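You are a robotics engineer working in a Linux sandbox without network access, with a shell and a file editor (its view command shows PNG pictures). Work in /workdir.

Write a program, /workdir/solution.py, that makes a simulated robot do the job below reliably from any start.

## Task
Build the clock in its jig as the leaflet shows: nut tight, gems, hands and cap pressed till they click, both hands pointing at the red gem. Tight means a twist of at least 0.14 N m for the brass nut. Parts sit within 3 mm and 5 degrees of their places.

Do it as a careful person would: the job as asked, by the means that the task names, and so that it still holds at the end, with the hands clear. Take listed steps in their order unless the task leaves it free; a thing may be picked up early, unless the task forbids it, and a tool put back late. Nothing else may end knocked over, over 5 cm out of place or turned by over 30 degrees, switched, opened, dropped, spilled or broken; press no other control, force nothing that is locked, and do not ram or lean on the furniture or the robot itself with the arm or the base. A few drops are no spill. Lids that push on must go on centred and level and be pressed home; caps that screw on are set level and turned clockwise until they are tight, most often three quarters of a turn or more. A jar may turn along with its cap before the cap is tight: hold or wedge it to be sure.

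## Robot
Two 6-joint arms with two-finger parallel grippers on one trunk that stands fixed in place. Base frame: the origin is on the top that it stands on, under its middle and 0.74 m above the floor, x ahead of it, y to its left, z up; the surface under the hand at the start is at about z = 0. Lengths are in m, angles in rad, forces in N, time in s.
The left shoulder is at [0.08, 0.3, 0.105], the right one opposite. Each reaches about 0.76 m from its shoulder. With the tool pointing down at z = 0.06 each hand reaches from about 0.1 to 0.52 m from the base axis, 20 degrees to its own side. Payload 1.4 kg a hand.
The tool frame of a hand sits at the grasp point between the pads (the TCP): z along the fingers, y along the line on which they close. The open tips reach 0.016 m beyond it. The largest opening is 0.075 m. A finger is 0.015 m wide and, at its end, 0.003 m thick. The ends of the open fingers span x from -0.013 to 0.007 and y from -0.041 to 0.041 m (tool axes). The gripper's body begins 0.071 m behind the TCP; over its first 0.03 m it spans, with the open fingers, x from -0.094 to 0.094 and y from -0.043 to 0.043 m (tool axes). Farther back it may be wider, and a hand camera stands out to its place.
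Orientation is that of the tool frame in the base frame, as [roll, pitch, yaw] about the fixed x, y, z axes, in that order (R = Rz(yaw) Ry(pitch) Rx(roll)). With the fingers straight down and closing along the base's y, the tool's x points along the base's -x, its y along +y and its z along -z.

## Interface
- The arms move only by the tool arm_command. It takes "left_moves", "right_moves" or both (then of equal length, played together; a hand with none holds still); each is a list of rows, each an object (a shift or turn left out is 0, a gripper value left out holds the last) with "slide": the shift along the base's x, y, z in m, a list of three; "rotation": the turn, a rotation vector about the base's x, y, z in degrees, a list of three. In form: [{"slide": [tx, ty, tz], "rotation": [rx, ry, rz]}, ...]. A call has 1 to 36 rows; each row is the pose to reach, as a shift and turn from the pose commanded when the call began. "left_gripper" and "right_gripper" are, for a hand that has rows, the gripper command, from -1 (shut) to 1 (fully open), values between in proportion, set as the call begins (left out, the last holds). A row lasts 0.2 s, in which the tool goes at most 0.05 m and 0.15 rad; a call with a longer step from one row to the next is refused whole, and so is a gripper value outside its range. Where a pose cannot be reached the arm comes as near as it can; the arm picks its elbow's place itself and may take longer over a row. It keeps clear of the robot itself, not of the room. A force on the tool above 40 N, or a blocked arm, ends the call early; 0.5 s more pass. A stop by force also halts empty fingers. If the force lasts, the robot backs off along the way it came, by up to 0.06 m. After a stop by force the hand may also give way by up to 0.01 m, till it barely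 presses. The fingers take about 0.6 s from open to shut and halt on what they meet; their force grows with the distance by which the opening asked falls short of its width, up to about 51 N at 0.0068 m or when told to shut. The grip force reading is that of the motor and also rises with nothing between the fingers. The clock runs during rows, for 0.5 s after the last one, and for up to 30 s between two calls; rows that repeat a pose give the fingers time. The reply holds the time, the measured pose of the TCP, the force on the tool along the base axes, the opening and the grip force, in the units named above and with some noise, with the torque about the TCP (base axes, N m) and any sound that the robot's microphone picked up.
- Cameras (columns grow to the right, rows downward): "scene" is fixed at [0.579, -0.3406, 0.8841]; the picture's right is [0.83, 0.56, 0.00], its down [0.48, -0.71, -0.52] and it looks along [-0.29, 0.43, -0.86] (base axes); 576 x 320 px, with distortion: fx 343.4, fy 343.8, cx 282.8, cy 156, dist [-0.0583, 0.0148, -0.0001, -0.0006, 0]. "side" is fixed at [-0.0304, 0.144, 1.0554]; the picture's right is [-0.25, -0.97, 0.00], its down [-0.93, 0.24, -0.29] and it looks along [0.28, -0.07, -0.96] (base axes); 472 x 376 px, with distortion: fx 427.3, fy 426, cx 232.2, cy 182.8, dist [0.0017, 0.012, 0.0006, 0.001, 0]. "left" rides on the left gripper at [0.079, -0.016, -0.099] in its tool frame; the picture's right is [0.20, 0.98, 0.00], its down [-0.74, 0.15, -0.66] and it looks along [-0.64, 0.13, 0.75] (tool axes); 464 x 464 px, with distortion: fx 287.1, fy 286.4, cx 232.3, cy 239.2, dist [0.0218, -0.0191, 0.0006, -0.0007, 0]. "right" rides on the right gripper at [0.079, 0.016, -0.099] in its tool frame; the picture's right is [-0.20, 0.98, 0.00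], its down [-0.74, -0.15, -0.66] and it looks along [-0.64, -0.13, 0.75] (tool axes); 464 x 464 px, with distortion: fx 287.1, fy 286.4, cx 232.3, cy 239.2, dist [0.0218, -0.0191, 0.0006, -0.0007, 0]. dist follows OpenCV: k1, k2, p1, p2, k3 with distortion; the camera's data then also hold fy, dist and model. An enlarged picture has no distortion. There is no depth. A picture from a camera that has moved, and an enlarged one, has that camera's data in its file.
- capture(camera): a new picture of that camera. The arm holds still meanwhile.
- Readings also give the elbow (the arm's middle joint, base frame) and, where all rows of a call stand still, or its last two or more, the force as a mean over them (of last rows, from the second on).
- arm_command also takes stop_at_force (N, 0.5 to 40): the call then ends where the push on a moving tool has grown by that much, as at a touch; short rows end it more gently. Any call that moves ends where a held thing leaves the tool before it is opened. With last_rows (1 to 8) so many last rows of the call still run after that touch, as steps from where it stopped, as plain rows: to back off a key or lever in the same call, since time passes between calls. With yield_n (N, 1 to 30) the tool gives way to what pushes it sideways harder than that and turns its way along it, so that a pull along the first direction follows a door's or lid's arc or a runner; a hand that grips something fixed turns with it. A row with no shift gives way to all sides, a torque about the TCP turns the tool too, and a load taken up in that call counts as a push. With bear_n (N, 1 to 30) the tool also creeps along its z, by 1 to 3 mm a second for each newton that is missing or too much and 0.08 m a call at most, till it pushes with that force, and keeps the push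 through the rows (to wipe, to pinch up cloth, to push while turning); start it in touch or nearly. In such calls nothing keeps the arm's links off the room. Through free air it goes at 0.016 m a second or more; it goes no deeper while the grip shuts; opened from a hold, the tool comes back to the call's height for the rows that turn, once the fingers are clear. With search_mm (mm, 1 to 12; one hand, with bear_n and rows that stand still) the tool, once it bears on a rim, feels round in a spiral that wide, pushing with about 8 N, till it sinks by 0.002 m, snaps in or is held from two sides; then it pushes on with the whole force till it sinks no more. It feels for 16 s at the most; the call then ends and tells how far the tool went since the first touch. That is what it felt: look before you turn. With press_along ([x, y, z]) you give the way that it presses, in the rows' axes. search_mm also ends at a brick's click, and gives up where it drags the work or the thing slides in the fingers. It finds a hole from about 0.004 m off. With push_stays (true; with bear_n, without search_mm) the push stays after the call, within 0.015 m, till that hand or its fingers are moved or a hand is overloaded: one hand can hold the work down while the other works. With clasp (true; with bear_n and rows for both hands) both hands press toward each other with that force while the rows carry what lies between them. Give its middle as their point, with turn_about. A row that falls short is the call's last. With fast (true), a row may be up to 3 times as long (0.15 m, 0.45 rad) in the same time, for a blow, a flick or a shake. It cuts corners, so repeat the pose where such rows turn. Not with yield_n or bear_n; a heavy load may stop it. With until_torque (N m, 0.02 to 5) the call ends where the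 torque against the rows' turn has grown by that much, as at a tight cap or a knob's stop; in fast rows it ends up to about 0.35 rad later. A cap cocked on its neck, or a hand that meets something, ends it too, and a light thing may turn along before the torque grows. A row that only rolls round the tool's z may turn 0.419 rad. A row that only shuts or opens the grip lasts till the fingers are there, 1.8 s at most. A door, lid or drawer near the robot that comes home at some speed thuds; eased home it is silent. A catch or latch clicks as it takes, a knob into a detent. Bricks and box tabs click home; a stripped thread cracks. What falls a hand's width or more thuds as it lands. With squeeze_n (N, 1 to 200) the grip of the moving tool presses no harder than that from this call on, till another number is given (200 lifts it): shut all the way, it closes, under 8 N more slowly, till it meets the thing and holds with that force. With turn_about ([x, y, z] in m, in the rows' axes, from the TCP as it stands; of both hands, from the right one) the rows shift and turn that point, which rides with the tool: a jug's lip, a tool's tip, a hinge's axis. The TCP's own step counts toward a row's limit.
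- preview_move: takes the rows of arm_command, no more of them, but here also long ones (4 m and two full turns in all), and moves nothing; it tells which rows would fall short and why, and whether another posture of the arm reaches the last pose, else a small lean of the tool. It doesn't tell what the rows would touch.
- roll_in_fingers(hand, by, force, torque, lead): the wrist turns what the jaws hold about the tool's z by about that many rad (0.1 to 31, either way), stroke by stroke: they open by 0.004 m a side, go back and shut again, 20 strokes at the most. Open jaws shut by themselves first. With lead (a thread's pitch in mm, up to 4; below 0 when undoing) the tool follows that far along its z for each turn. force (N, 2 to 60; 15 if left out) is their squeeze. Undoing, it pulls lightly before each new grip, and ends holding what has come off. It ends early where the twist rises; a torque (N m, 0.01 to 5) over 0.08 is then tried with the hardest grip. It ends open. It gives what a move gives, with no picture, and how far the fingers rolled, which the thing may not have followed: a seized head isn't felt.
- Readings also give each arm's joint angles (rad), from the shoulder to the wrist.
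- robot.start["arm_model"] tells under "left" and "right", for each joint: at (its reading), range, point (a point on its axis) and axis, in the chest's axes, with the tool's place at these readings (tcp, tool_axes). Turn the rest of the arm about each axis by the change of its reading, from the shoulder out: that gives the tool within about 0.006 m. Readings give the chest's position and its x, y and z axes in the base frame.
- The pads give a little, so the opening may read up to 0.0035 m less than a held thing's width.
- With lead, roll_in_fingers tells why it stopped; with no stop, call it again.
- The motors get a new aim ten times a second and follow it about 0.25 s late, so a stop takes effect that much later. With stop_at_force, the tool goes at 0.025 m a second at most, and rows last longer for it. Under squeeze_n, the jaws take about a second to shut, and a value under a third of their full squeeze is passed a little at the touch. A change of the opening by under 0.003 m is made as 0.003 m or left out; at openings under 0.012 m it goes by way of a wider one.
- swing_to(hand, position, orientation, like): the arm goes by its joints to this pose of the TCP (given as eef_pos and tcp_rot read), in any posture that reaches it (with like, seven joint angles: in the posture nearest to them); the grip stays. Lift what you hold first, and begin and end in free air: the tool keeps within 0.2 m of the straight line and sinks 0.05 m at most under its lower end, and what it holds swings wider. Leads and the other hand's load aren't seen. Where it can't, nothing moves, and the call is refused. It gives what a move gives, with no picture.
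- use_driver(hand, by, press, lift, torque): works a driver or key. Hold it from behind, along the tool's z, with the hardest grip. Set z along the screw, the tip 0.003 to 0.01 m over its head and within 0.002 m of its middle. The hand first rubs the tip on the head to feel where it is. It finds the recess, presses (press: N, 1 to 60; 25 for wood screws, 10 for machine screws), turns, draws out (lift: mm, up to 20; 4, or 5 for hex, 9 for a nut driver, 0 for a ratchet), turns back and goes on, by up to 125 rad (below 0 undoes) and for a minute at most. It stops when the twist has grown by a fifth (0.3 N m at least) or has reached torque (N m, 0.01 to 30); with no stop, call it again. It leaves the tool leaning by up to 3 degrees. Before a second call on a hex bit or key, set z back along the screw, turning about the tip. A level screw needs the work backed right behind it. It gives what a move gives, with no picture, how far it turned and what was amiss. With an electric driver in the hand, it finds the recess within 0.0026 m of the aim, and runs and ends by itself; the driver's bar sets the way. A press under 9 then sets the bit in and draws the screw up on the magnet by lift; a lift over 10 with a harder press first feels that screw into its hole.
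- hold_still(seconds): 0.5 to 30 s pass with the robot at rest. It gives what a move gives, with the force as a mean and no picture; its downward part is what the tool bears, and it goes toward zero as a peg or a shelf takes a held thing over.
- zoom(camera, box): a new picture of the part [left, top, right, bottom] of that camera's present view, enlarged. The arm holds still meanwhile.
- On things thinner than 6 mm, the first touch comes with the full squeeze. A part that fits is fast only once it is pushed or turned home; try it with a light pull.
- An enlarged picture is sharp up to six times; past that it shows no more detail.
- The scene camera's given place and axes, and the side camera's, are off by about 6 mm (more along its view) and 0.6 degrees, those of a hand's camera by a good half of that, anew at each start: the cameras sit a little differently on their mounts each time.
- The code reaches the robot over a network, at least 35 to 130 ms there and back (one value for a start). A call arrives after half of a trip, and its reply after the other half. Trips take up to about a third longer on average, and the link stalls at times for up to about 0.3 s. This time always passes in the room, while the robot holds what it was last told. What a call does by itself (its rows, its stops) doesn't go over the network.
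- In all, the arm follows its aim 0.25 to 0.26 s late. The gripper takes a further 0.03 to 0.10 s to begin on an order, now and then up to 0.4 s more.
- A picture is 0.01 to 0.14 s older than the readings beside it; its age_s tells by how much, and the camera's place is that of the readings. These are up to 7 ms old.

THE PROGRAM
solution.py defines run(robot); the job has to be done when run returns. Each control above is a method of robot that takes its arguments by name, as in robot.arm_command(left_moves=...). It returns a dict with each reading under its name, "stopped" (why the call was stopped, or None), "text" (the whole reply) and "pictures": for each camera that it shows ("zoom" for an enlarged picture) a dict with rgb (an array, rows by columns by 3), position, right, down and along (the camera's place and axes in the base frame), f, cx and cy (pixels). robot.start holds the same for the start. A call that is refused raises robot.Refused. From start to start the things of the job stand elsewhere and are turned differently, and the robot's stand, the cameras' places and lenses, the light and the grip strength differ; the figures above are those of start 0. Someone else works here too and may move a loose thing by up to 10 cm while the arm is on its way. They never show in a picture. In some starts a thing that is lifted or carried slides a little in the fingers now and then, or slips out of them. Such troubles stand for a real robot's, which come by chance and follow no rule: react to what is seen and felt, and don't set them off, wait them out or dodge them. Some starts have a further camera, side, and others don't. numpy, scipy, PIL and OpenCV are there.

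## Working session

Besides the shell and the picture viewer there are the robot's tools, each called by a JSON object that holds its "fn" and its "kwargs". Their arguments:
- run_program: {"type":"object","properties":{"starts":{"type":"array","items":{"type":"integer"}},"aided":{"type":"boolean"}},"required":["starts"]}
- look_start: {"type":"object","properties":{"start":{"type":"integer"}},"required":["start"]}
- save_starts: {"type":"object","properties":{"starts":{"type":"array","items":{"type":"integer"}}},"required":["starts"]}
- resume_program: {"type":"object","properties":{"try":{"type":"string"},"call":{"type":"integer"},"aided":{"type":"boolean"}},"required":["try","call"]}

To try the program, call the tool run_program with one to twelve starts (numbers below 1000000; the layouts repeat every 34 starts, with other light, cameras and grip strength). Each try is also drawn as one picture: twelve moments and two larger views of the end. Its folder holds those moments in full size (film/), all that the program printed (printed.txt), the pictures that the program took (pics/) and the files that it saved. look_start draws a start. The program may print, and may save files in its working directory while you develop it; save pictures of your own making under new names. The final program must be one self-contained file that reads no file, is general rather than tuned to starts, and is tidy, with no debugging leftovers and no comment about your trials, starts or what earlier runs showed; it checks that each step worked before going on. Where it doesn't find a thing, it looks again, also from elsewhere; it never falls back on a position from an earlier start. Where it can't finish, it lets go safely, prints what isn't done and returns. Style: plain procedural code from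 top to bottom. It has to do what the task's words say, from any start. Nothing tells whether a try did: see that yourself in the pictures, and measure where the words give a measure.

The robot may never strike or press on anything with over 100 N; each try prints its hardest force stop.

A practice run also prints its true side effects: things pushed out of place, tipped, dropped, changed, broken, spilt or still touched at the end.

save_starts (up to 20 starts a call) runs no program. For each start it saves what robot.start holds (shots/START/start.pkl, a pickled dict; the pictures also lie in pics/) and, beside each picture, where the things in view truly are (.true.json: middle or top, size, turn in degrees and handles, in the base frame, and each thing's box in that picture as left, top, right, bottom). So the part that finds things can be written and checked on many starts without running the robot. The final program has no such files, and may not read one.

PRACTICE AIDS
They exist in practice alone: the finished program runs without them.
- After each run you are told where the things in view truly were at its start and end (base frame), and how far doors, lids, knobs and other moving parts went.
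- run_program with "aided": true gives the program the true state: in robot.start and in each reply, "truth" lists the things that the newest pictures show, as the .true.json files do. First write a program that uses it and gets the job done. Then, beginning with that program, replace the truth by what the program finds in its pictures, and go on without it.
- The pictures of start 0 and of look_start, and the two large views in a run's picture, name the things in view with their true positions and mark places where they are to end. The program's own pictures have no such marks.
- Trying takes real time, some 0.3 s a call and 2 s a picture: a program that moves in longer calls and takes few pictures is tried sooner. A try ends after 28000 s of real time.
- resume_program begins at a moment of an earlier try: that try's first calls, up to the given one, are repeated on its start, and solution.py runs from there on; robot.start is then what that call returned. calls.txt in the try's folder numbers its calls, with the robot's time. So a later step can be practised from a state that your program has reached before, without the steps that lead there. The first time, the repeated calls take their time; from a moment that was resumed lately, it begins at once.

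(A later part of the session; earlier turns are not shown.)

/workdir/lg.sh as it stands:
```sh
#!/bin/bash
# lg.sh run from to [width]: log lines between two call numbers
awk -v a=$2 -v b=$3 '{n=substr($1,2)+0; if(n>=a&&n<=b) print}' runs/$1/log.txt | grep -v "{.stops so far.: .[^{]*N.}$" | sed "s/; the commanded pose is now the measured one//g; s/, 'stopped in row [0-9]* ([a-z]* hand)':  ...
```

{"fn": "run_program", "kwargs": {"starts": [58,59,60,61,62,63,64,65,66,101,77,83], "aided": true}}

```text
start 58: the program ran to its end; ended at 2057 s after 1258 calls; force stops 1, the hardest at 41 N; side effects: none; picture: runs/042_start58/film.png
truly, at the start (base frame, m): clock movement middle [0.196, 0.182, 0.027], turned 61.0 degrees; rubber washer middle [0.433, -0.049, 0.02], turned -93.0 degrees; clock dial middle [0.41, 0.39, 0.032], turned -103.0 degrees; steel washer middle [0.43, -0.099, 0.019], turned -93.0 degrees; brass nut middle [0.428, -0.149, 0.022], turned -93.0 degrees; minute hand middle [0.487, -0.174, 0.022], turned 177.0 degrees; centre cap middle [0.364, -0.239, 0.006], turned 149.0 degrees; green gem middle [0.203, -0.11, 0.008], turned -65.0 degrees; pink gem middle [0.339, -0.134, 0.017], turned -96.0 degrees; blue gem middle [0.096, -0.008, 0.008], turned -166.0 degrees; green gem middle [0.081, -0.143, 0.008], turned -139.0 degrees; pink gem middle [0.295, -0.169, 0.017], turned -63.0 degrees; blue gem middle [0.342, -0.094, 0.017], turned -96.0 degrees; green gem middle [0.115, -0.061, 0.009], turned -54.0 degrees; pink gem middle [0.145, 0.066, 0.009], turned -9.0 degrees; blue gem middle [0.335, -0.174, 0.017], turned -96.0 degrees
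truly, at the end (base frame, m): clock movement middle [0.332, 0.131, 0.047], turned -91.0 degrees; rubber washer middle [0.338, 0.131, 0.038], turned -86.0 degrees; clock dial middle [0.338, 0.131, 0.042], turned -92.0 degrees; steel washer middle [0.337, 0.131, 0.045], turned -168.0 degrees; brass nut middle [0.338, 0.131, 0.05], turned -61.0 degrees; hour hand middle [0.355, 0.13, 0.058], turned -91.0 degrees; minute hand middle [0.365, 0.13, 0.066], turned -91.0 degrees; centre cap middle [0.338, 0.131, 0.076], turned -170.0 degrees; green gem middle [0.273, 0.171, 0.049], turned 11.0 degrees; pink gem middle [0.404, 0.167, 0.049], turned -67.0 degrees; blue gem middle [0.34, 0.207, 0.049], turned 169.0 degrees; green gem middle [0.402, 0.091, 0.049], turned -22.0 degrees; pink gem middle [0.374, 0.064, 0.049], turned -38.0 degrees; blue gem middle [0.262, 0.133, 0.049], turned -65.0 degrees; green gem middle [0.377, 0.196, 0.049], turned 12.0 degrees; pink gem middle [0.271, 0.095, 0.049], turned 23.0 degrees
red gem: the red gem does not find its way in
pink gem: the pink gem does not find its way in
The clock is built.

start 59: the program ran to its end; ended at 1895 s after 1056 calls; force stops 0; side effects: none; picture: runs/042_start59/film.png
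truly, at the start (base frame, m): clock movement middle [0.215, 0.437, 0.027], turned -13.0 degrees; rubber washer middle [0.412, 0.051, 0.02], turned -87.0 degrees; clock dial middle [0.385, 0.483, 0.032], turned -85.0 degrees; steel washer middle [0.414, 0.001, 0.019], turned -87.0 degrees; brass nut middle [0.417, -0.049, 0.022], turned -87.0 degrees; hour hand middle [0.472, 0.041, 0.022], turned -177.0 degrees; minute hand middle [0.478, -0.069, 0.022], turned -177.0 degrees; centre cap middle [0.395, -0.174, 0.006], turned 134.0 degrees; green gem middle [0.292, 0.015, 0.017], turned -90.0 degrees; pink gem middle [0.23, -0.141, 0.008], turned 114.0 degrees; blue gem middle [0.252, 0.055, 0.017], turned -90.0 degrees; green gem middle [0.384, -0.072, 0.008], turned 107.0 degrees; pink gem middle [0.243, -0.124, 0.008], turned 25.0 degrees; blue gem middle [0.332, 0.015, 0.017], turned -90.0 degrees; green gem middle [0.273, -0.128, 0.008], turned -6.0 degrees; pink gem middle [0.051, 0.133, 0.009], turned -78.0 degrees
truly, at the end (base frame, m): rubber washer middle [0.338, 0.23, 0.038], turned 31.0 degrees; clock dial middle [0.338, 0.23, 0.042], turned -89.0 degrees; steel washer middle [0.338, 0.231, 0.045], turned -45.0 degrees; brass nut middle [0.338, 0.23, 0.05], turned -61.0 degrees; hour hand middle [0.355, 0.231, 0.058], turned -88.0 degrees; minute hand middle [0.365, 0.231, 0.066], turned -89.0 degrees; centre cap middle [0.338, 0.23, 0.076], turned 50.0 degrees; green gem middle [0.271, 0.266, 0.049], turned -46.0 degrees; pink gem middle [0.298, 0.295, 0.049], turned -150.0 degrees; blue gem middle [0.262, 0.228, 0.049], turned -65.0 degrees; green gem middle [0.404, 0.193, 0.049], turned 68.0 degrees; pink gem middle [0.273, 0.19, 0.049],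 turned -141.0 degrees; blue gem middle [0.339, 0.154, 0.049], turned -98.0 degrees; green gem middle [0.301, 0.163, 0.049], turned 141.0 degrees; pink gem middle [0.403, 0.269, 0.049], turned -25.0 degrees; blue gem middle [0.336, 0.306, 0.049], turned -97.0 degrees
green gem: the green gem does not find its way in
pink gem: the pink gem does not find its way in
pink gem: the pink gem has skidded off its seat
The clock is built.

start 60: the program ran to its end; ended at 1580 s after 808 calls; force stops 0; side effects: none; picture: runs/042_start60/film.png
truly, at the start (base frame, m): clock movement middle [0.497, 0.299, 0.027], turned 85.0 degrees; rubber washer middle [0.412, 0.073, 0.02], turned -85.0 degrees; clock dial middle [0.39, 0.51, 0.032], turned -118.0 degrees; steel washer middle [0.416, 0.023, 0.019], turned -85.0 degrees; brass nut middle [0.42, -0.026, 0.022], turned -85.0 degrees; hour hand middle [0.472, 0.066, 0.022], turned -175.0 degrees; minute hand middle [0.482, -0.044, 0.022], turned -175.0 degrees; centre cap middle [0.453, -0.12, 0.014], turned -73.0 degrees; green gem middle [0.165, 0.116, 0.008], turned -60.0 degrees; pink gem middle [0.251, -0.138, 0.008], turned -168.0 degrees; blue gem middle [0.2, 0.165, 0.008], turned -132.0 degrees; green gem middle [0.198, -0.125, 0.009], turned -4.0 degrees; pink gem middle [0.195, 0.066, 0.009], turned -118.0 degrees; blue gem middle [0.332, 0.015, 0.017], turned -90.0 degrees; green gem middle [0.252, -0.025, 0.017], turned -90.0 degrees; pink gem middle [0.26, 0.092, 0.009], turned 10.0 degrees
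truly, at the end (base frame, m): clock movement middle [0.33, 0.231, 0.047], turned -91.0 degrees; rubber washer middle [0.337, 0.231, 0.038], turned -72.0 degrees; clock dial middle [0.336, 0.231, 0.042], turned -91.0 degrees; steel washer middle [0.336, 0.231, 0.045], turned -73.0 degrees; brass nut middle [0.336, 0.231, 0.05], turned -57.0 degrees; hour hand middle [0.354, 0.23, 0.058], turned -91.0 degrees; minute hand middle [0.364, 0.23, 0.066], turned -91.0 degrees; centre cap middle [0.336, 0.231, 0.076], turned -32.0 degrees; green gem middle [0.401, 0.192, 0.049], turned 14.0 degrees; pink gem middle [0.403, 0.268, 0.049], turned -123.0 degrees; blue gem middle [0.338, 0.307, 0.049], turned 13.0 degrees; green gem middle [0.376, 0.296, 0.049], turned 160.0 degrees; pink gem middle [0.3, 0.298, 0.049], turned -61.0 degrees; blue gem middle [0.335, 0.155, 0.049], turned -129.0 degrees; green gem middle [0.271, 0.271, 0.049], turned -38.0 degrees; pink gem middle [0.373, 0.165, 0.049], turned -2.0 degrees
minute hand: the minute hand does not find its way in
The clock is built.

start 61: the program ran to its end; ended at 1971 s after 1009 calls; force stops 0; side effects: none; picture: runs/042_start61/film.png
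truly, at the start (base frame, m): clock movement middle [0.182, 0.203, 0.027], turned 83.0 degrees; rubber washer middle [0.423, -0.091, 0.02], turned -66.0 degrees; clock dial middle [0.352, 0.416, 0.032], turned -91.0 degrees; steel washer middle [0.443, -0.137, 0.019], turned -66.0 degrees; brass nut middle [0.463, -0.183, 0.022], turned -66.0 degrees; hour hand middle [0.483, -0.078, 0.022], turned -156.0 degrees; minute hand middle [0.527, -0.179, 0.022], turned -156.0 degrees; centre cap middle [0.366, -0.19, 0.006], turned 61.0 degrees; green gem middle [0.292, -0.085, 0.017], turned -90.0 degrees; pink gem middle [0.332, -0.125, 0.017], turned -90.0 degrees; green gem middle [0.359, -0.231, 0.008], turned 119.0 degrees; pink gem middle [0.121, -0.15, 0.008], turned -161.0 degrees; blue gem middle [0.332, -0.085, 0.017], turned -90.0 degrees; green gem middle [0.209, -0.164, 0.009], turned 81.0 degrees; pink gem middle [0.233, 0.009, 0.008], turned -117.0 degrees; blue gem middle [0.332, -0.165, 0.017], turned -90.0 degrees
truly, at the end (base frame, m): clock movement middle [0.33, 0.13, 0.047], turned -89.0 degrees; rubber washer middle [0.336, 0.13, 0.038], turned -53.0 degrees; clock dial middle [0.336, 0.13, 0.042], turned -89.0 degrees; steel washer middle [0.336, 0.13, 0.045], turned -143.0 degrees; brass nut middle [0.336, 0.13, 0.05], turned -15.0 degrees; hour hand middle [0.354, 0.13, 0.058], turned -89.0 degrees; minute hand middle [0.364, 0.131, 0.066], turned -88.0 degrees; centre cap middle [0.336, 0.13, 0.076], turned -3.0 degrees; green gem middle [0.373, 0.196, 0.049], turned -31.0 degrees; pink gem middle [0.271, 0.091, 0.049], turned -67.0 degrees; blue gem middle [0.335, 0.206, 0.049], turned 6.0 degrees; green gem middle [0.403, 0.093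, 0.049], turned -139.0 degrees; pink gem middle [0.375, 0.065, 0.049], turned -59.0 degrees; blue gem middle [0.26, 0.129, 0.049], turned 23.0 degrees; green gem middle [0.299, 0.064, 0.049], turned 83.0 degrees; pink gem middle [0.297, 0.195, 0.049], turned 107.0 degrees
green gem: stopped in row 4 (left hand): the held thing left the tool; the commanded pose is now the measured one
The clock is built.

start 62: the program ran to its end; ended at 1896 s after 1147 calls; force stops 0; side effects: clock board is still touched; clock minute is still touched; picture: runs/042_start62/film.png
truly, at the start (base frame, m): clock movement middle [0.168, 0.13, 0.027], turned 62.0 degrees; rubber washer middle [0.422, 0.015, 0.02], turned -90.0 degrees; clock dial middle [0.386, 0.418, 0.032], turned -58.0 degrees; steel washer middle [0.422, -0.035, 0.019], turned -90.0 degrees; brass nut middle [0.422, -0.085, 0.022], turned -90.0 degrees; hour hand middle [0.482, 0.002, 0.022], turned 180.0 degrees; minute hand middle [0.482, -0.108, 0.022], turned -180.0 degrees; centre cap middle [0.408, -0.213, 0.006], turned -7.0 degrees; green gem middle [0.285, -0.034, 0.017], turned -89.0 degrees; pink gem middle [0.326, -0.074, 0.017], turned -89.0 degrees; blue gem middle [0.256, 0.06, 0.008], turned -133.0 degrees; green gem middle [0.183, -0.059, 0.008], turned -16.0 degrees; pink gem middle [0.201, -0.069, 0.009], turned -72.0 degrees; blue gem middle [0.325, -0.034, 0.017], turned -89.0 degrees; green gem middle [0.135, -0.089, 0.009], turned -170.0 degrees; pink gem middle [0.302, 0.067, 0.009], turned 56.0 degrees
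truly, at the end (base frame, m): clock movement middle [0.33, 0.181, 0.047], turned -91.0 degrees; rubber washer middle [0.337, 0.18, 0.038], turned 10.0 degrees; clock dial middle [0.336, 0.181, 0.042], turned -91.0 degrees; steel washer middle [0.336, 0.181, 0.045], turned 36.0 degrees; brass nut middle [0.336, 0.181, 0.05], turned -82.0 degrees; hour hand middle [0.354, 0.179, 0.058], turned -94.0 degrees; minute hand middle [0.184, -0.009, 0.028], turned -161.0 degrees; centre cap middle [0.408, -0.213, 0.006], turned -7.0 degrees; green gem middle [0.271, 0.22, 0.049], turned -48.0 degrees; pink gem middle [0.373, 0.115, 0.049], turned 31.0 degrees; blue gem middle [0.338, 0.257, 0.049], turned -164.0 degrees; green gem middle [0.375, 0.246, 0.049], turned -81.0 degrees; pink gem middle [0.403, 0.218, 0.049], turned -134.0 degrees; blue gem middle [0.335, 0.105, 0.049], turned -4.0 degrees; green gem middle [0.297, 0.116, 0.049], turned -129.0 degrees; pink gem middle [0.27, 0.144, 0.049], turned 87.0 degrees
green gem: the green gem cannot reach its seat as it is held
minute hand: something is in the way of the right hand
minute hand: something is in the way of the right hand
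minute hand: something is in the way of the right hand
minute hand: something is in the way of the right hand
minute hand: something is in the way of the right hand
minute hand: something is in the way of the right hand
Stopped, because the minute hand could not be set in.
right hand: something is in the way of the right hand
Not done: minute hand, cap

start 63: the program ran to its end; ended at 1796 s after 937 calls; force stops 0; side effects: none; picture: runs/042_start63/film.png
truly, at the start (base frame, m): clock movement middle [0.186, 0.48, 0.027], turned -32.0 degrees; rubber washer middle [0.411, 0.007, 0.02], turned -87.0 degrees; clock dial middle [0.428, 0.482, 0.032], turned -92.0 degrees; steel washer middle [0.414, -0.043, 0.019], turned -87.0 degrees; brass nut middle [0.417, -0.093, 0.022], turned -87.0 degrees; hour hand middle [0.471, -0.002, 0.022], turned -177.0 degrees; minute hand middle [0.478, -0.112, 0.022], turned -177.0 degrees; centre cap middle [0.439, -0.145, 0.014], turned 5.0 degrees; green gem middle [0.298, 0.036, 0.017], turned -90.0 degrees; pink gem middle [0.338, -0.004, 0.017], turned -90.0 degrees; blue gem middle [0.067, 0.166, 0.008], turned 20.0 degrees; green gem middle [0.224, -0.099, 0.008], turned 29.0 degrees; pink gem middle [0.159, -0.053, 0.008], turned 39.0 degrees; blue gem middle [0.338, 0.036, 0.017], turned -90.0 degrees; green gem middle [0.17, 0.04, 0.009], turned 67.0 degrees; pink gem middle [0.298, 0.076, 0.017], turned -90.0 degrees
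truly, at the end (base frame, m): clock movement middle [0.331, 0.231, 0.047], turned -90.0 degrees; rubber washer middle [0.336, 0.232, 0.038], turned 31.0 degrees; clock dial middle [0.337, 0.231, 0.042], turned -90.0 degrees; steel washer middle [0.337, 0.231, 0.045], turned -91.0 degrees; brass nut middle [0.337, 0.231, 0.05], turned -50.0 degrees; hour hand middle [0.354, 0.231, 0.058], turned -90.0 degrees; minute hand middle [0.364, 0.231, 0.066], turned -90.0 degrees; centre cap middle [0.337, 0.231, 0.076], turned 105.0 degrees; green gem middle [0.298, 0.166, 0.049], turned -73.0 degrees; pink gem middle [0.271, 0.194, 0.049], turned -40.0 degrees; blue gem middle [0.336, 0.155, 0.049], turned -3.0 degrees; green gem middle [0.271, 0.27, 0.049], turned 177.0 degrees; pink gem middle [0.374, 0.165, 0.049], turned -10.0 degrees; blue gem middle [0.261, 0.232, 0.049], turned -65.0 degrees; green gem middle [0.402, 0.193, 0.049], turned 119.0 degrees; pink gem middle [0.403, 0.269, 0.049], turned -50.0 degrees
dial: stopped in row 3 (left hand): the held thing left the tool; the commanded pose is now the measured one
blue gem: the blue gem does not find its way in
blue gem: the blue gem cannot reach its seat as it is held
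green gem: the green gem does not find its way in
The clock is built.

start 64: the program ran to its end; ended at 2123 s after 1205 calls; force stops 0; side effects: none; picture: runs/042_start64/film.png
truly, at the start (base frame, m): clock movement middle [0.198, 0.387, 0.027], turned 8.0 degrees; rubber washer middle [0.424, 0.061, 0.02], turned -88.0 degrees; clock dial middle [0.431, 0.457, 0.032], turned -89.0 degrees; steel washer middle [0.425, 0.011, 0.019], turned -88.0 degrees; brass nut middle [0.427, -0.039, 0.022], turned -88.0 degrees; hour hand middle [0.484, 0.05, 0.022], turned -178.0 degrees; minute hand middle [0.488, -0.06, 0.022], turned -178.0 degrees; centre cap middle [0.398, -0.146, 0.006], turned 174.0 degrees; green gem middle [0.292, 0.015, 0.017], turned -90.0 degrees; pink gem middle [0.332, -0.025, 0.017], turned -90.0 degrees; blue gem middle [0.24, 0.098, 0.008], turned -55.0 degrees; green gem middle [0.175, -0.021, 0.008], turned 149.0 degrees; pink gem middle [0.116, -0.001, 0.008], turned 113.0 degrees; blue gem middle [0.332, 0.015, 0.017], turned -90.0 degrees; green gem middle [0.368, -0.092, 0.009], turned 153.0 degrees; pink gem middle [0.109, 0.2, 0.009], turned 90.0 degrees
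truly, at the end (base frame, m): clock movement middle [0.33, 0.23, 0.047], turned -90.0 degrees; rubber washer middle [0.337, 0.23, 0.038], turned -80.0 degrees; clock dial middle [0.336, 0.23, 0.042], turned -89.0 degrees; steel washer middle [0.336, 0.23, 0.045], turned -73.0 degrees; brass nut middle [0.336, 0.23, 0.05], turned -86.0 degrees; hour hand middle [0.485, 0.05, 0.022], turned -178.0 degrees; minute hand middle [0.489, -0.06, 0.022], turned -178.0 degrees; centre cap middle [0.398, -0.146, 0.006], turned 174.0 degrees; green gem middle [0.299, 0.164, 0.049], turned -61.0 degrees; pink gem middle [0.271, 0.191, 0.049], turned -174.0 degrees; blue gem middle [0.337, 0.154, 0.049], turned -2.0 degrees; green gem middle [0.373, 0.296, 0.049], turned -120.0 degrees; pink gem middle [0.116, -0.001, 0.008], turned 113.0 degrees; blue gem middle [0.26, 0.229, 0.049], turned -125.0 degrees; green gem middle [0.403, 0.193, 0.049], turned 149.0 degrees; pink gem middle [0.109, 0.2, 0.009], turned 90.0 degrees
green gem: the green gem does not find its way in
green gem: the green gem does not find its way in
pink gem: the left hand does not get to its aim
pink gem: the left hand does not get to its aim
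pink gem: the left hand does not get to its aim
pink gem: the left hand does not get to its aim
pink gem: the right hand does not get to its aim
pink gem: the right hand does not get to its aim
Stopped, because the pink gem could not be set in.
Not done: pink gem, pink gem, hour hand, minute hand, cap

start 65: the program ran to its end; ended at 1933 s after 1028 calls; force stops 0; side effects: none; picture: runs/042_start65/film.png
truly, at the start (base frame, m): clock movement middle [0.195, 0.36, 0.027], turned 67.0 degrees; rubber washer middle [0.423, -0.004, 0.02], turned -92.0 degrees; clock dial middle [0.365, 0.394, 0.032], turned -102.0 degrees; steel washer middle [0.422, -0.054, 0.019], turned -92.0 degrees; brass nut middle [0.42, -0.104, 0.022], turned -92.0 degrees; hour hand middle [0.483, -0.019, 0.022], turned 178.0 degrees; minute hand middle [0.48, -0.129, 0.022], turned 178.0 degrees; centre cap middle [0.44, -0.142, 0.014], turned -13.0 degrees; green gem middle [0.292, -0.035, 0.017], turned -90.0 degrees; pink gem middle [0.332, -0.075, 0.017], turned -90.0 degrees; blue gem middle [0.17, 0.057, 0.008], turned -48.0 degrees; green gem middle [0.265, -0.196, 0.008], turned 44.0 degrees; pink gem middle [0.093, 0.026, 0.008], turned -111.0 degrees; blue gem middle [0.332, -0.035, 0.017], turned -90.0 degrees; green gem middle [0.252, -0.075, 0.017], turned -90.0 degrees; pink gem middle [0.309, 0.072, 0.008], turned 180.0 degrees
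truly, at the end (base frame, m): clock movement middle [0.332, 0.179, 0.047], turned -90.0 degrees; rubber washer middle [0.338, 0.18, 0.038], turned -47.0 degrees; clock dial middle [0.338, 0.18, 0.042], turned -89.0 degrees; steel washer middle [0.338, 0.18, 0.045], turned -143.0 degrees; brass nut middle [0.338, 0.179, 0.05], turned -79.0 degrees; hour hand middle [0.355, 0.18, 0.058], turned -89.0 degrees; minute hand middle [0.365, 0.18, 0.066], turned -89.0 degrees; centre cap middle [0.338, 0.179, 0.076], turned 50.0 degrees; green gem middle [0.272, 0.217, 0.049], turned 29.0 degrees; pink gem middle [0.403, 0.219, 0.049], turned -49.0 degrees; blue gem middle [0.262, 0.179, 0.049], turned -3.0 degrees; green gem middle [0.404, 0.143, 0.049], turned -139.0 degrees; pink gem middle [0.376, 0.114, 0.049], turned 33.0 degrees; blue gem middle [0.337, 0.256, 0.049], turned 62.0 degrees; green gem middle [0.375, 0.246, 0.049], turned 66.0 degrees; pink gem middle [0.272, 0.141, 0.049], turned 43.0 degrees
green gem: the green gem does not find its way in
minute hand: the minute hand does not find its way in
The clock is built.

start 66: the program ran to its end; ended at 1354 s after 732 calls; force stops 0; side effects: none; picture: runs/042_start66/film.png
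truly, at the start (base frame, m): clock movement middle [0.174, 0.529, 0.027], turned 62.0 degrees; rubber washer middle [0.426, 0.189, 0.02], turned -92.0 degrees; clock dial middle [0.394, 0.61, 0.032], turned -75.0 degrees; steel washer middle [0.424, 0.139, 0.019], turned -92.0 degrees; brass nut middle [0.423, 0.089, 0.022], turned -92.0 degrees; hour hand middle [0.485, 0.175, 0.022], turned 178.0 degrees; minute hand middle [0.482, 0.065, 0.022], turned 178.0 degrees; centre cap middle [0.35, -0.044, 0.006], turned 11.0 degrees; green gem middle [0.119, 0.11, 0.008], turned -72.0 degrees; pink gem middle [0.347, 0.054, 0.017], turned -97.0 degrees; blue gem middle [0.21, 0.224, 0.008], turned 128.0 degrees; green gem middle [0.163, 0.066, 0.008], turned -69.0 degrees; pink gem middle [0.07, 0.114, 0.009], turned 91.0 degrees; blue gem middle [0.352, 0.094, 0.017], turned -97.0 degrees; green gem middle [0.191, 0.024, 0.009], turned -39.0 degrees; pink gem middle [0.202, 0.265, 0.009], turned 151.0 degrees
truly, at the end (base frame, m): clock movement middle [0.33, 0.33, 0.047], turned -91.0 degrees; rubber washer middle [0.337, 0.331, 0.038], turned -78.0 degrees; clock dial middle [0.337, 0.331, 0.042], turned -90.0 degrees; steel washer middle [0.336, 0.331, 0.045], turned 14.0 degrees; brass nut middle [0.336, 0.33, 0.05], turned 24.0 degrees; hour hand middle [0.354, 0.331, 0.058], turned -89.0 degrees; minute hand middle [0.364, 0.33, 0.066], turned -91.0 degrees; centre cap middle [0.336, 0.33, 0.076], turned 26.0 degrees; green gem middle [0.271, 0.369, 0.049], turned 46.0 degrees; pink gem middle [0.271, 0.293, 0.049], turned -48.0 degrees; blue gem middle [0.337, 0.407, 0.049], turned -151.0 degrees; green gem middle [0.375, 0.396, 0.049], turned 9.0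 degrees; pink gem middle [0.374, 0.265, 0.049], turned 151.0 degrees; blue gem middle [0.261, 0.331, 0.049], turned -54.0 degrees; green gem middle [0.402, 0.292, 0.049], turned 20.0 degrees; pink gem middle [0.403, 0.368, 0.049], turned -146.0 degrees
minute hand: the blade of the minute hand does not show between the fingers
The clock is built.

start 101: the program ran to its end; ended at 1688 s after 910 calls; force stops 0; side effects: none; picture: runs/042_start101/film.png
truly, at the start (base frame, m): clock movement middle [0.492, 0.307, 0.027], turned 121.0 degrees; rubber washer middle [0.439, 0.077, 0.02], turned -91.0 degrees; clock dial middle [0.351, 0.505, 0.032], turned -106.0 degrees; steel washer middle [0.438, 0.027, 0.019], turned -91.0 degrees; brass nut middle [0.438, -0.023, 0.022], turned -91.0 degrees; hour hand middle [0.499, 0.064, 0.022], turned 179.0 degrees; minute hand middle [0.497, -0.046, 0.022], turned 179.0 degrees; centre cap middle [0.437, -0.073, 0.024], turned -91.0 degrees; green gem middle [0.117, 0.133, 0.008], turned 179.0 degrees; pink gem middle [0.332, -0.025, 0.017], turned -90.0 degrees; blue gem middle [0.18, 0.044, 0.008], turned -118.0 degrees; green gem middle [0.222, -0.137, 0.008], turned -51.0 degrees; pink gem middle [0.141, 0.0, 0.009], turned -141.0 degrees; blue gem middle [0.332, 0.015, 0.017], turned -90.0 degrees; green gem middle [0.182, -0.028, 0.009], turned -56.0 degrees; pink gem middle [0.235, 0.105, 0.009], turned 6.0 degrees
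truly, at the end (base frame, m): clock movement middle [0.332, 0.23, 0.047], turned -91.0 degrees; rubber washer middle [0.338, 0.231, 0.038], turned -174.0 degrees; clock dial middle [0.338, 0.231, 0.042], turned -90.0 degrees; steel washer middle [0.338, 0.231, 0.045], turned 133.0 degrees; brass nut middle [0.338, 0.23, 0.05], turned -85.0 degrees; hour hand middle [0.355, 0.23, 0.058], turned -90.0 degrees; minute hand middle [0.365, 0.23, 0.066], turned -90.0 degrees; centre cap middle [0.338, 0.23, 0.076], turned -75.0 degrees; green gem middle [0.376, 0.296, 0.049], turned -151.0 degrees; pink gem middle [0.272, 0.193, 0.049], turned -143.0 degrees; blue gem middle [0.338, 0.155, 0.049], turned -23.0 degrees; green gem middle [0.404, 0.192, 0.049], turned 95.0 degrees; pink gem middle [0.376, 0.165, 0.049], turned -80.0 degrees; blue gem middle [0.338, 0.307, 0.049], turned -37.0 degrees; green gem middle [0.272, 0.269, 0.049], turned 0.0 degrees; pink gem middle [0.404, 0.268, 0.049], turned 45.0 degrees
cap: the cap does not find its way in
cap: the cap does not find its way in
The clock is built.

start 77: the program ran to its end; ended at 1976 s after 1046 calls; force stops 0; side effects: none; picture: runs/042_start77/film.png
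truly, at the start (base frame, m): clock movement middle [0.144, 0.133, 0.027], turned 125.0 degrees; rubber washer middle [0.407, -0.094, 0.02], turned -81.0 degrees; clock dial middle [0.302, 0.401, 0.032], turned -67.0 degrees; steel washer middle [0.415, -0.143, 0.019], turned -81.0 degrees; brass nut middle [0.423, -0.192, 0.022], turned -81.0 degrees; hour hand middle [0.469, -0.097, 0.022], turned -171.0 degrees; minute hand middle [0.485, -0.206, 0.022], turned -171.0 degrees; centre cap middle [0.398, -0.279, 0.006], turned 83.0 degrees; green gem middle [0.191, -0.089, 0.008], turned -38.0 degrees; pink gem middle [0.332, -0.125, 0.017], turned -90.0 degrees; blue gem middle [0.133, 0.006, 0.008], turned -49.0 degrees; green gem middle [0.152, -0.089, 0.009], turned 90.0 degrees; pink gem middle [0.215, -0.216, 0.009], turned -174.0 degrees; blue gem middle [0.332, -0.085, 0.017], turned -90.0 degrees; green gem middle [0.171, -0.164, 0.009], turned 78.0 degrees; pink gem middle [0.207, -0.001, 0.009], turned 90.0 degrees
truly, at the end (base frame, m): clock movement middle [0.332, 0.129, 0.047], turned -90.0 degrees; clock dial middle [0.338, 0.129, 0.042], turned -90.0 degrees; steel washer middle [0.338, 0.128, 0.045], turned -1.0 degrees; brass nut middle [0.338, 0.129, 0.05], turned -55.0 degrees; hour hand middle [0.355, 0.129, 0.058], turned -89.0 degrees; minute hand middle [0.365, 0.129, 0.066], turned -89.0 degrees; centre cap middle [0.338, 0.129, 0.076], turned 173.0 degrees; green gem middle [0.404, 0.091, 0.049], turned -15.0 degrees; pink gem middle [0.376, 0.063, 0.049], turned -74.0 degrees; blue gem middle [0.337, 0.205, 0.049], turned -11.0 degrees; green gem middle [0.272, 0.166, 0.049], turned -53.0 degrees; pink gem middle [0.403, 0.167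, 0.049], turned -115.0 degrees; blue gem middle [0.262, 0.128, 0.049], turned -72.0 degrees; green gem middle [0.375, 0.195, 0.049], turned 137.0 degrees; pink gem middle [0.299, 0.194, 0.049], turned 124.0 degrees; blue gem middle [0.338, 0.053, 0.049], turned -24.0 degrees
steel washer: the steel washer is not home
The clock is built.

start 83: the program ran to its end; ended at 1890 s after 1167 calls; force stops 0; side effects: none; picture: runs/042_start83/film.png
truly, at the start (base frame, m): clock movement middle [0.234, 0.5, 0.027], turned -128.0 degrees; rubber washer middle [0.424, 0.136, 0.02], turned -86.0 degrees; clock dial middle [0.417, 0.601, 0.032], turned -101.0 degrees; steel washer middle [0.427, 0.086, 0.019], turned -86.0 degrees; brass nut middle [0.43, 0.036, 0.022], turned -86.0 degrees; hour hand middle [0.485, 0.127, 0.022], turned -176.0 degrees; minute hand middle [0.492, 0.018, 0.022], turned -176.0 degrees; centre cap middle [0.379, 0.027, 0.006], turned -99.0 degrees; green gem middle [0.292, 0.115, 0.017], turned -90.0 degrees; pink gem middle [0.332, 0.075, 0.017], turned -90.0 degrees; blue gem middle [0.163, 0.241, 0.008], turned 172.0 degrees; green gem middle [0.283, -0.068, 0.008], turned 108.0 degrees; pink gem middle [0.203, -0.064, 0.008], turned -86.0 degrees; blue gem middle [0.332, 0.115, 0.017], turned -90.0 degrees; green gem middle [0.164, 0.028, 0.009], turned 80.0 degrees; pink gem middle [0.143, 0.289, 0.009], turned -112.0 degrees
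truly, at the end (base frame, m): clock movement middle [0.33, 0.33, 0.047], turned -91.0 degrees; rubber washer middle [0.336, 0.331, 0.038], turned -64.0 degrees; clock dial middle [0.337, 0.329, 0.042], turned -90.0 degrees; steel washer middle [0.336, 0.33, 0.045], turned -75.0 degrees; brass nut middle [0.336, 0.33, 0.05], turned -56.0 degrees; hour hand middle [0.354, 0.33, 0.058], turned -90.0 degrees; minute hand middle [0.364, 0.33, 0.066], turned -90.0 degrees; centre cap middle [0.336, 0.33, 0.076], turned -60.0 degrees; green gem middle [0.299, 0.263, 0.049], turned -55.0 degrees; pink gem middle [0.298, 0.395, 0.049], turned -22.0 degrees; blue gem middle [0.337, 0.253, 0.049], turned 129.0 degrees; green gem middle [0.374, 0.395, 0.049], turned -159.0 degrees; pink gem middle [0.375, 0.264, 0.049], turned 30.0 degrees; blue gem middle [0.336, 0.405, 0.049], turned -40.0 degrees; green gem middle [0.271, 0.367, 0.049], turned 161.0 degrees; pink gem middle [0.402, 0.367, 0.049], turned 107.0 degrees
blue gem: the blue gem does not find its way in
blue gem: the blue gem does not find its way in
minute hand: the blade of the minute hand does not show between the fingers
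The clock is built.
```

```bash
cd /workdir
rm -rf src_042; cp -r src src_042; n=$(grep -m1 "TROUBLE minute" runs/042_start62/log.txt | sed 's/^\[\([0-9]*\).*/\1/'); ./lg.sh 042_start62 $((n-30)) $((n+12)) 190 | head -30; echo; n=$(grep -m1 "TROUBLE pink" runs/042_start64/log.txt | sed 's/^\[\([0-9]*\).*/\1/'); ./lg.sh 042_start64 $((n-8)) $((n+22)) 230 | head -34; echo; grep -h "41 N" -B3 runs/042_start58/log.txt | cut -c1-230
```

```text
[1087 2555s]   > arm_command {'bear_n': 28,} {'heard': 'snap'}
[1087 2555s] pressed on top [-1.7,0.9,4.4] [-10.4,1.6,25.0]
[1092 2563s] host dial q 0.51 r[-0.1,0.1,-0.1] s[0.3,0.3,-0.0]
[1093 2564s] lies hour hand (-0.1 -0.2 -0.0 y-3.2 t0.8) 0.53 -0.2
[1093 2564s] CHECKPOINT hour hand
[1093 2565s] plan minute hand (474.0 -79.4 18.0 y-89.9 t0.2) right (473.9 -79.2 36.4 y-74.9 t179.8) lean 0.0 direct False rough False 1.52 gap 29.0
[1098 2578s] inspect right minute hand (479.3 -84.4 14.7 y-91.2 t0.4) q 0.87 s 0.85 moved [5.4,-4.9,-3.3] sunk 3.34
[1098 2579s] plan minute hand (479.3 -84.4 18.0 y-91.2 t0.4) right (479.3 -84.0 36.4 y-76.2 t179.6) lean 0.0 direct False rough False 1.35 gap 29.0
[1100 2580s] inspect right minute hand (479.2 -84.1 16.9 y-91.2 t0.5) q 0.79 s 0.77 moved [-0.1,0.3,-1.2] sunk 1.18
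[1109 2588s] arrived True r[0.1,-0.1,0.0] s[0.2,0.6,0.9]
[1110 2590s] gap minute hand 7 12.6
[1111 2591s] gap minute hand 200 12.0
[1113 2594s] in hand minute hand q 0.8 s 0.68 r[-0.2,2.0,6.7] s[-0.2,-0.1,-1.9] [-0.6,-0.1,10.9]
[1113 2594s] lay (170.9 18.9 16.0 y-49.0 t175.5) (169.9 20.1 1.2 y-70.6 t2.6)
[1116 2608s] in hand minute hand q 0.78 s 0.67 r[-0.1,2.9,1.0] s[1.7,0.1,-0.3] [0.9,-0.0,10.6]
[1117 2611s] TROUBLE minute hand something is in the way of the right hand
[1118 2614s] lay (170.4 -20.6 17.4 y-51.4 t171.0) (169.8 -19.8 2.8 y-74.1 t4.2)
[1120 2619s] in hand minute hand q 0.86 s 0.66 r[0.2,1.6,-0.6] s[-0.2,0.0,-2.8] [0.6,0.0,7.9]
[1121 2621s] TROUBLE minute hand something is in the way of the right hand
[1122 2623s] lay (170.8 -21.0 17.6 y-51.4 t166.5) (169.7 -19.6 5.8 y-73.6 t7.1)
[1125 2628s] in hand minute hand q 0.82 s 0.55 r[0.1,2.3,0.2] s[0.3,0.0,-0.5] [0.8,0.0,7.4]
[1126 2630s] TROUBLE minute hand something is in the way of the right hand
[1127 2632s] lay (140.8 38.9 17.9 y-58.2 t163.5) (139.7 40.5 6.6 y-80.6 t7.8)
[1129 2636s] in hand minute hand q 0.77 s 0.66 r[0.1,2.5,-0.1] s[0.2,0.0,-0.1] [0.8,0.1,7.3]

[929 2498s]   > preview_move {} {'every row is in reach': ''}
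[930 2499s]   > preview_move {} {'every row is in reach': ''}
[930 2499s] plan pink gem (109.1 200.3 4.0 y-2.9 t0.1) left (108.9 200.1 22.3 y53.3 t179.9) lean 0.0 direct True rough False 0.66 gap 31.0
[933 2505s]   > arm_command {} {'left hand out of rea': " 2: the arm would meet the robot's body; short by 0.034 m and 0.0 rad)"}
[934 2505s]   > arm_command {} {'left hand out of rea': " 1: the arm would meet the robot's body; short by 0.009 m and 0.0 rad)"}
[935 2506s]   > arm_command {} {'left hand out of rea': " 1: the arm would meet the robot's body; short by 0.009 m and 0.0 rad)"}
[936 2506s]   > arm_command {} {'left hand out of rea': " 1: the arm would meet the robot's body; short by 0.007 m and 0.0 rad)"}
[936 2506s] TROUBLE pink gem the left hand does not get to its aim
[944 2522s]   > preview_move {} {'every row is in reach': ''}
[946 2523s]   > preview_move {} {'every row is in reach': ''}
[948 2524s]   > preview_move {} {'every row is in reach': ''}
[950 2525s]   > preview_move {} {'every row is in reach': ''}
[951 2525s]   > preview_move {} {'every row is in reach': ''}
[951 2525s] plan pink gem (109.1 200.3 4.0 y-2.9 t0.1) left (108.8 200.2 22.3 y23.3 t179.9) lean 0.0 direct True rough False 0.88 gap 31.0
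[953 2533s]   > arm_command {} {'left hand out of rea': "35: the arm would meet the robot's body; short by 0.007 m and 0.0 rad)"}
[955 2534s]   > arm_command {} {'left hand out of rea': " 1: the arm would meet the robot's body; short by 0.006 m and 0.0 rad)"}
[956 2535s]   > arm_command {} {'left hand out of rea': " 1: the arm would meet the robot's body; short by 0.008 m and 0.0 rad)"}
[957 2535s]   > arm_command {} {'left hand out of rea': " 1: the arm would meet the robot's body; short by 0.008 m and 0.0 rad)"}
[957 2535s] TROUBLE pink gem the left hand does not get to its aim

[694 1915s] onto [-2.5, 0.3, 6.8]
[695 1920s] touched at [-2.9, 0.3, 2.4] [-2.8, 3.9, 15.8]
[696 1925s] rubbed to [1.1, 0.3, 1.3] [-1.4, -0.4, 4.7]
[697 1932s]   > arm_command {'bear_n': 28, 'press_along': [0, 0, -1]} {'stopped': 'stopped in row 5 (left hand): the force on the tool passed its limit at 41 N (the readings are from after the stop); the commanded pose is now the 
```

```bash
cd /workdir && ls && wc -l src/* && cat mk.sh && cat lg.sh
```

```text
__pycache__
a1.py
a2.py
a3.py
a4.py
a5.py
a6.py
a7.py
a8.py
b1.py
b2.py
b3.py
b4.py
b5.py
b6.py
b7.py
b8.py
b9.py
blob.py
c1.py
c2.py
c3.py
c4.py
cam0.py
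cl
cov.py
d.pkl
d1.py
d2.py
dev.py
e1.py
e2.py
e3.py
e4.py
e5.py
e6.py
e7.py
e8.py
e9.py
ed.py
exp.py
exp1.py
f1.py
f2.py
f3.py
f4.py
f5.py
f6.py
f7.py
g1.py
g2.py
g3.py
g4.py
g5.py
g6.py
guard.py
h1.py
h2.py
i1.py
i10.py
i2.py
i3.py
i4.py
i5.py
i6.py
i7.py
i8.py
i9.py
ids.pkl
j1.py
j2.py
k1.py
k2.py
k3.py
k4.py
k5.py
k6.py
k7.py
k8.py
lf.sh
lg.sh
lib0.py
lint.py
log.txt
m1.py
m2.py
meta.pkl
mk.sh
mont.py
none.py
p1.py
p2.py
p3.py
p4.py
p5.py
p6.py
pics
plot.py
q1.py
q2.pkl
q2.py
q3.py
q4.npy
q4.py
q5.py
q6.py
q7.py
q8.py
r1.pkl
r1.py
r2.py
r3.py
replay.py
res.py
res1.pkl
res2.pkl
res3.pkl
res4.pkl
runs
s1.py
s2.py
sc.npy
sc.py
sc2.npy
sc2.py
shapefit.py
shots
solution.py
src
src_031
src_033
src_034
src_035
src_040
src_042
src_old
src_pre038
start0
stats.pkl
t1.py
t2.py
t3.py
t4.py
t5.py
t6.py
t7.py
tab.py
tab2.py
u1.py
u2.py
u3.py
u4.py
u5.py
u6.py
u7.py
v
vis.py
w1.py
w2.py
w3.py
w4.py
w5.py
w6.py
w7.py
x1.py
x10.py
x2.py
x3.py
x4.py
x5.py
x6.py
x7.py
x8.py
x9.py
y1.py
y2.py
y3.py
y4.py
y5.py
z1.py
z10.py
z11.py
z12.py
z13.py
z2.py
z3.py
z4.py
z5.py
z6.py
z7.py
z8.py
z9.py
    90 src/10_geometry.py
    40 src/15_shapes.py
    46 src/16_parts.py
   137 src/20_arm.py
   301 src/30_vision.py
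    72 src/35_table.py
   143 src/37_moving.py
   110 src/40_survey.py
   230 src/45_small.py
    87 src/50_search.py
   194 src/60_plan.py
   264 src/70_handle.py
   325 src/72_install.py
   176 src/75_dial.py
    55 src/80_nut.py
    69 src/90_job.py
  2339 total
#!/bin/bash
# mk.sh [experiment]: concatenates the sources into solution.py
cd /workdir
if [ -n "$1" ]; then cat src/*.py dev.py "$@" > solution.py; else cat src/*.py > solution.py; fi
python3 -m py_compile solution.py
#!/bin/bash
# lg.sh run from to [width]: log lines between two call numbers
awk -v a=$2 -v b=$3 '{n=substr($1,2)+0; if(n>=a&&n<=b) print}' runs/$1/log.txt | grep -v "{.stops so far.: .[^{]*N.}$" | sed "s/; the commanded pose is now the measured one//g; s/, 'stopped in row [0-9]* ([a-z]* hand)': '[^']*'//; s/'press_along': \[0, 0, -1\]//; s/, /,/g" | cut -c1-${4:-170}
```

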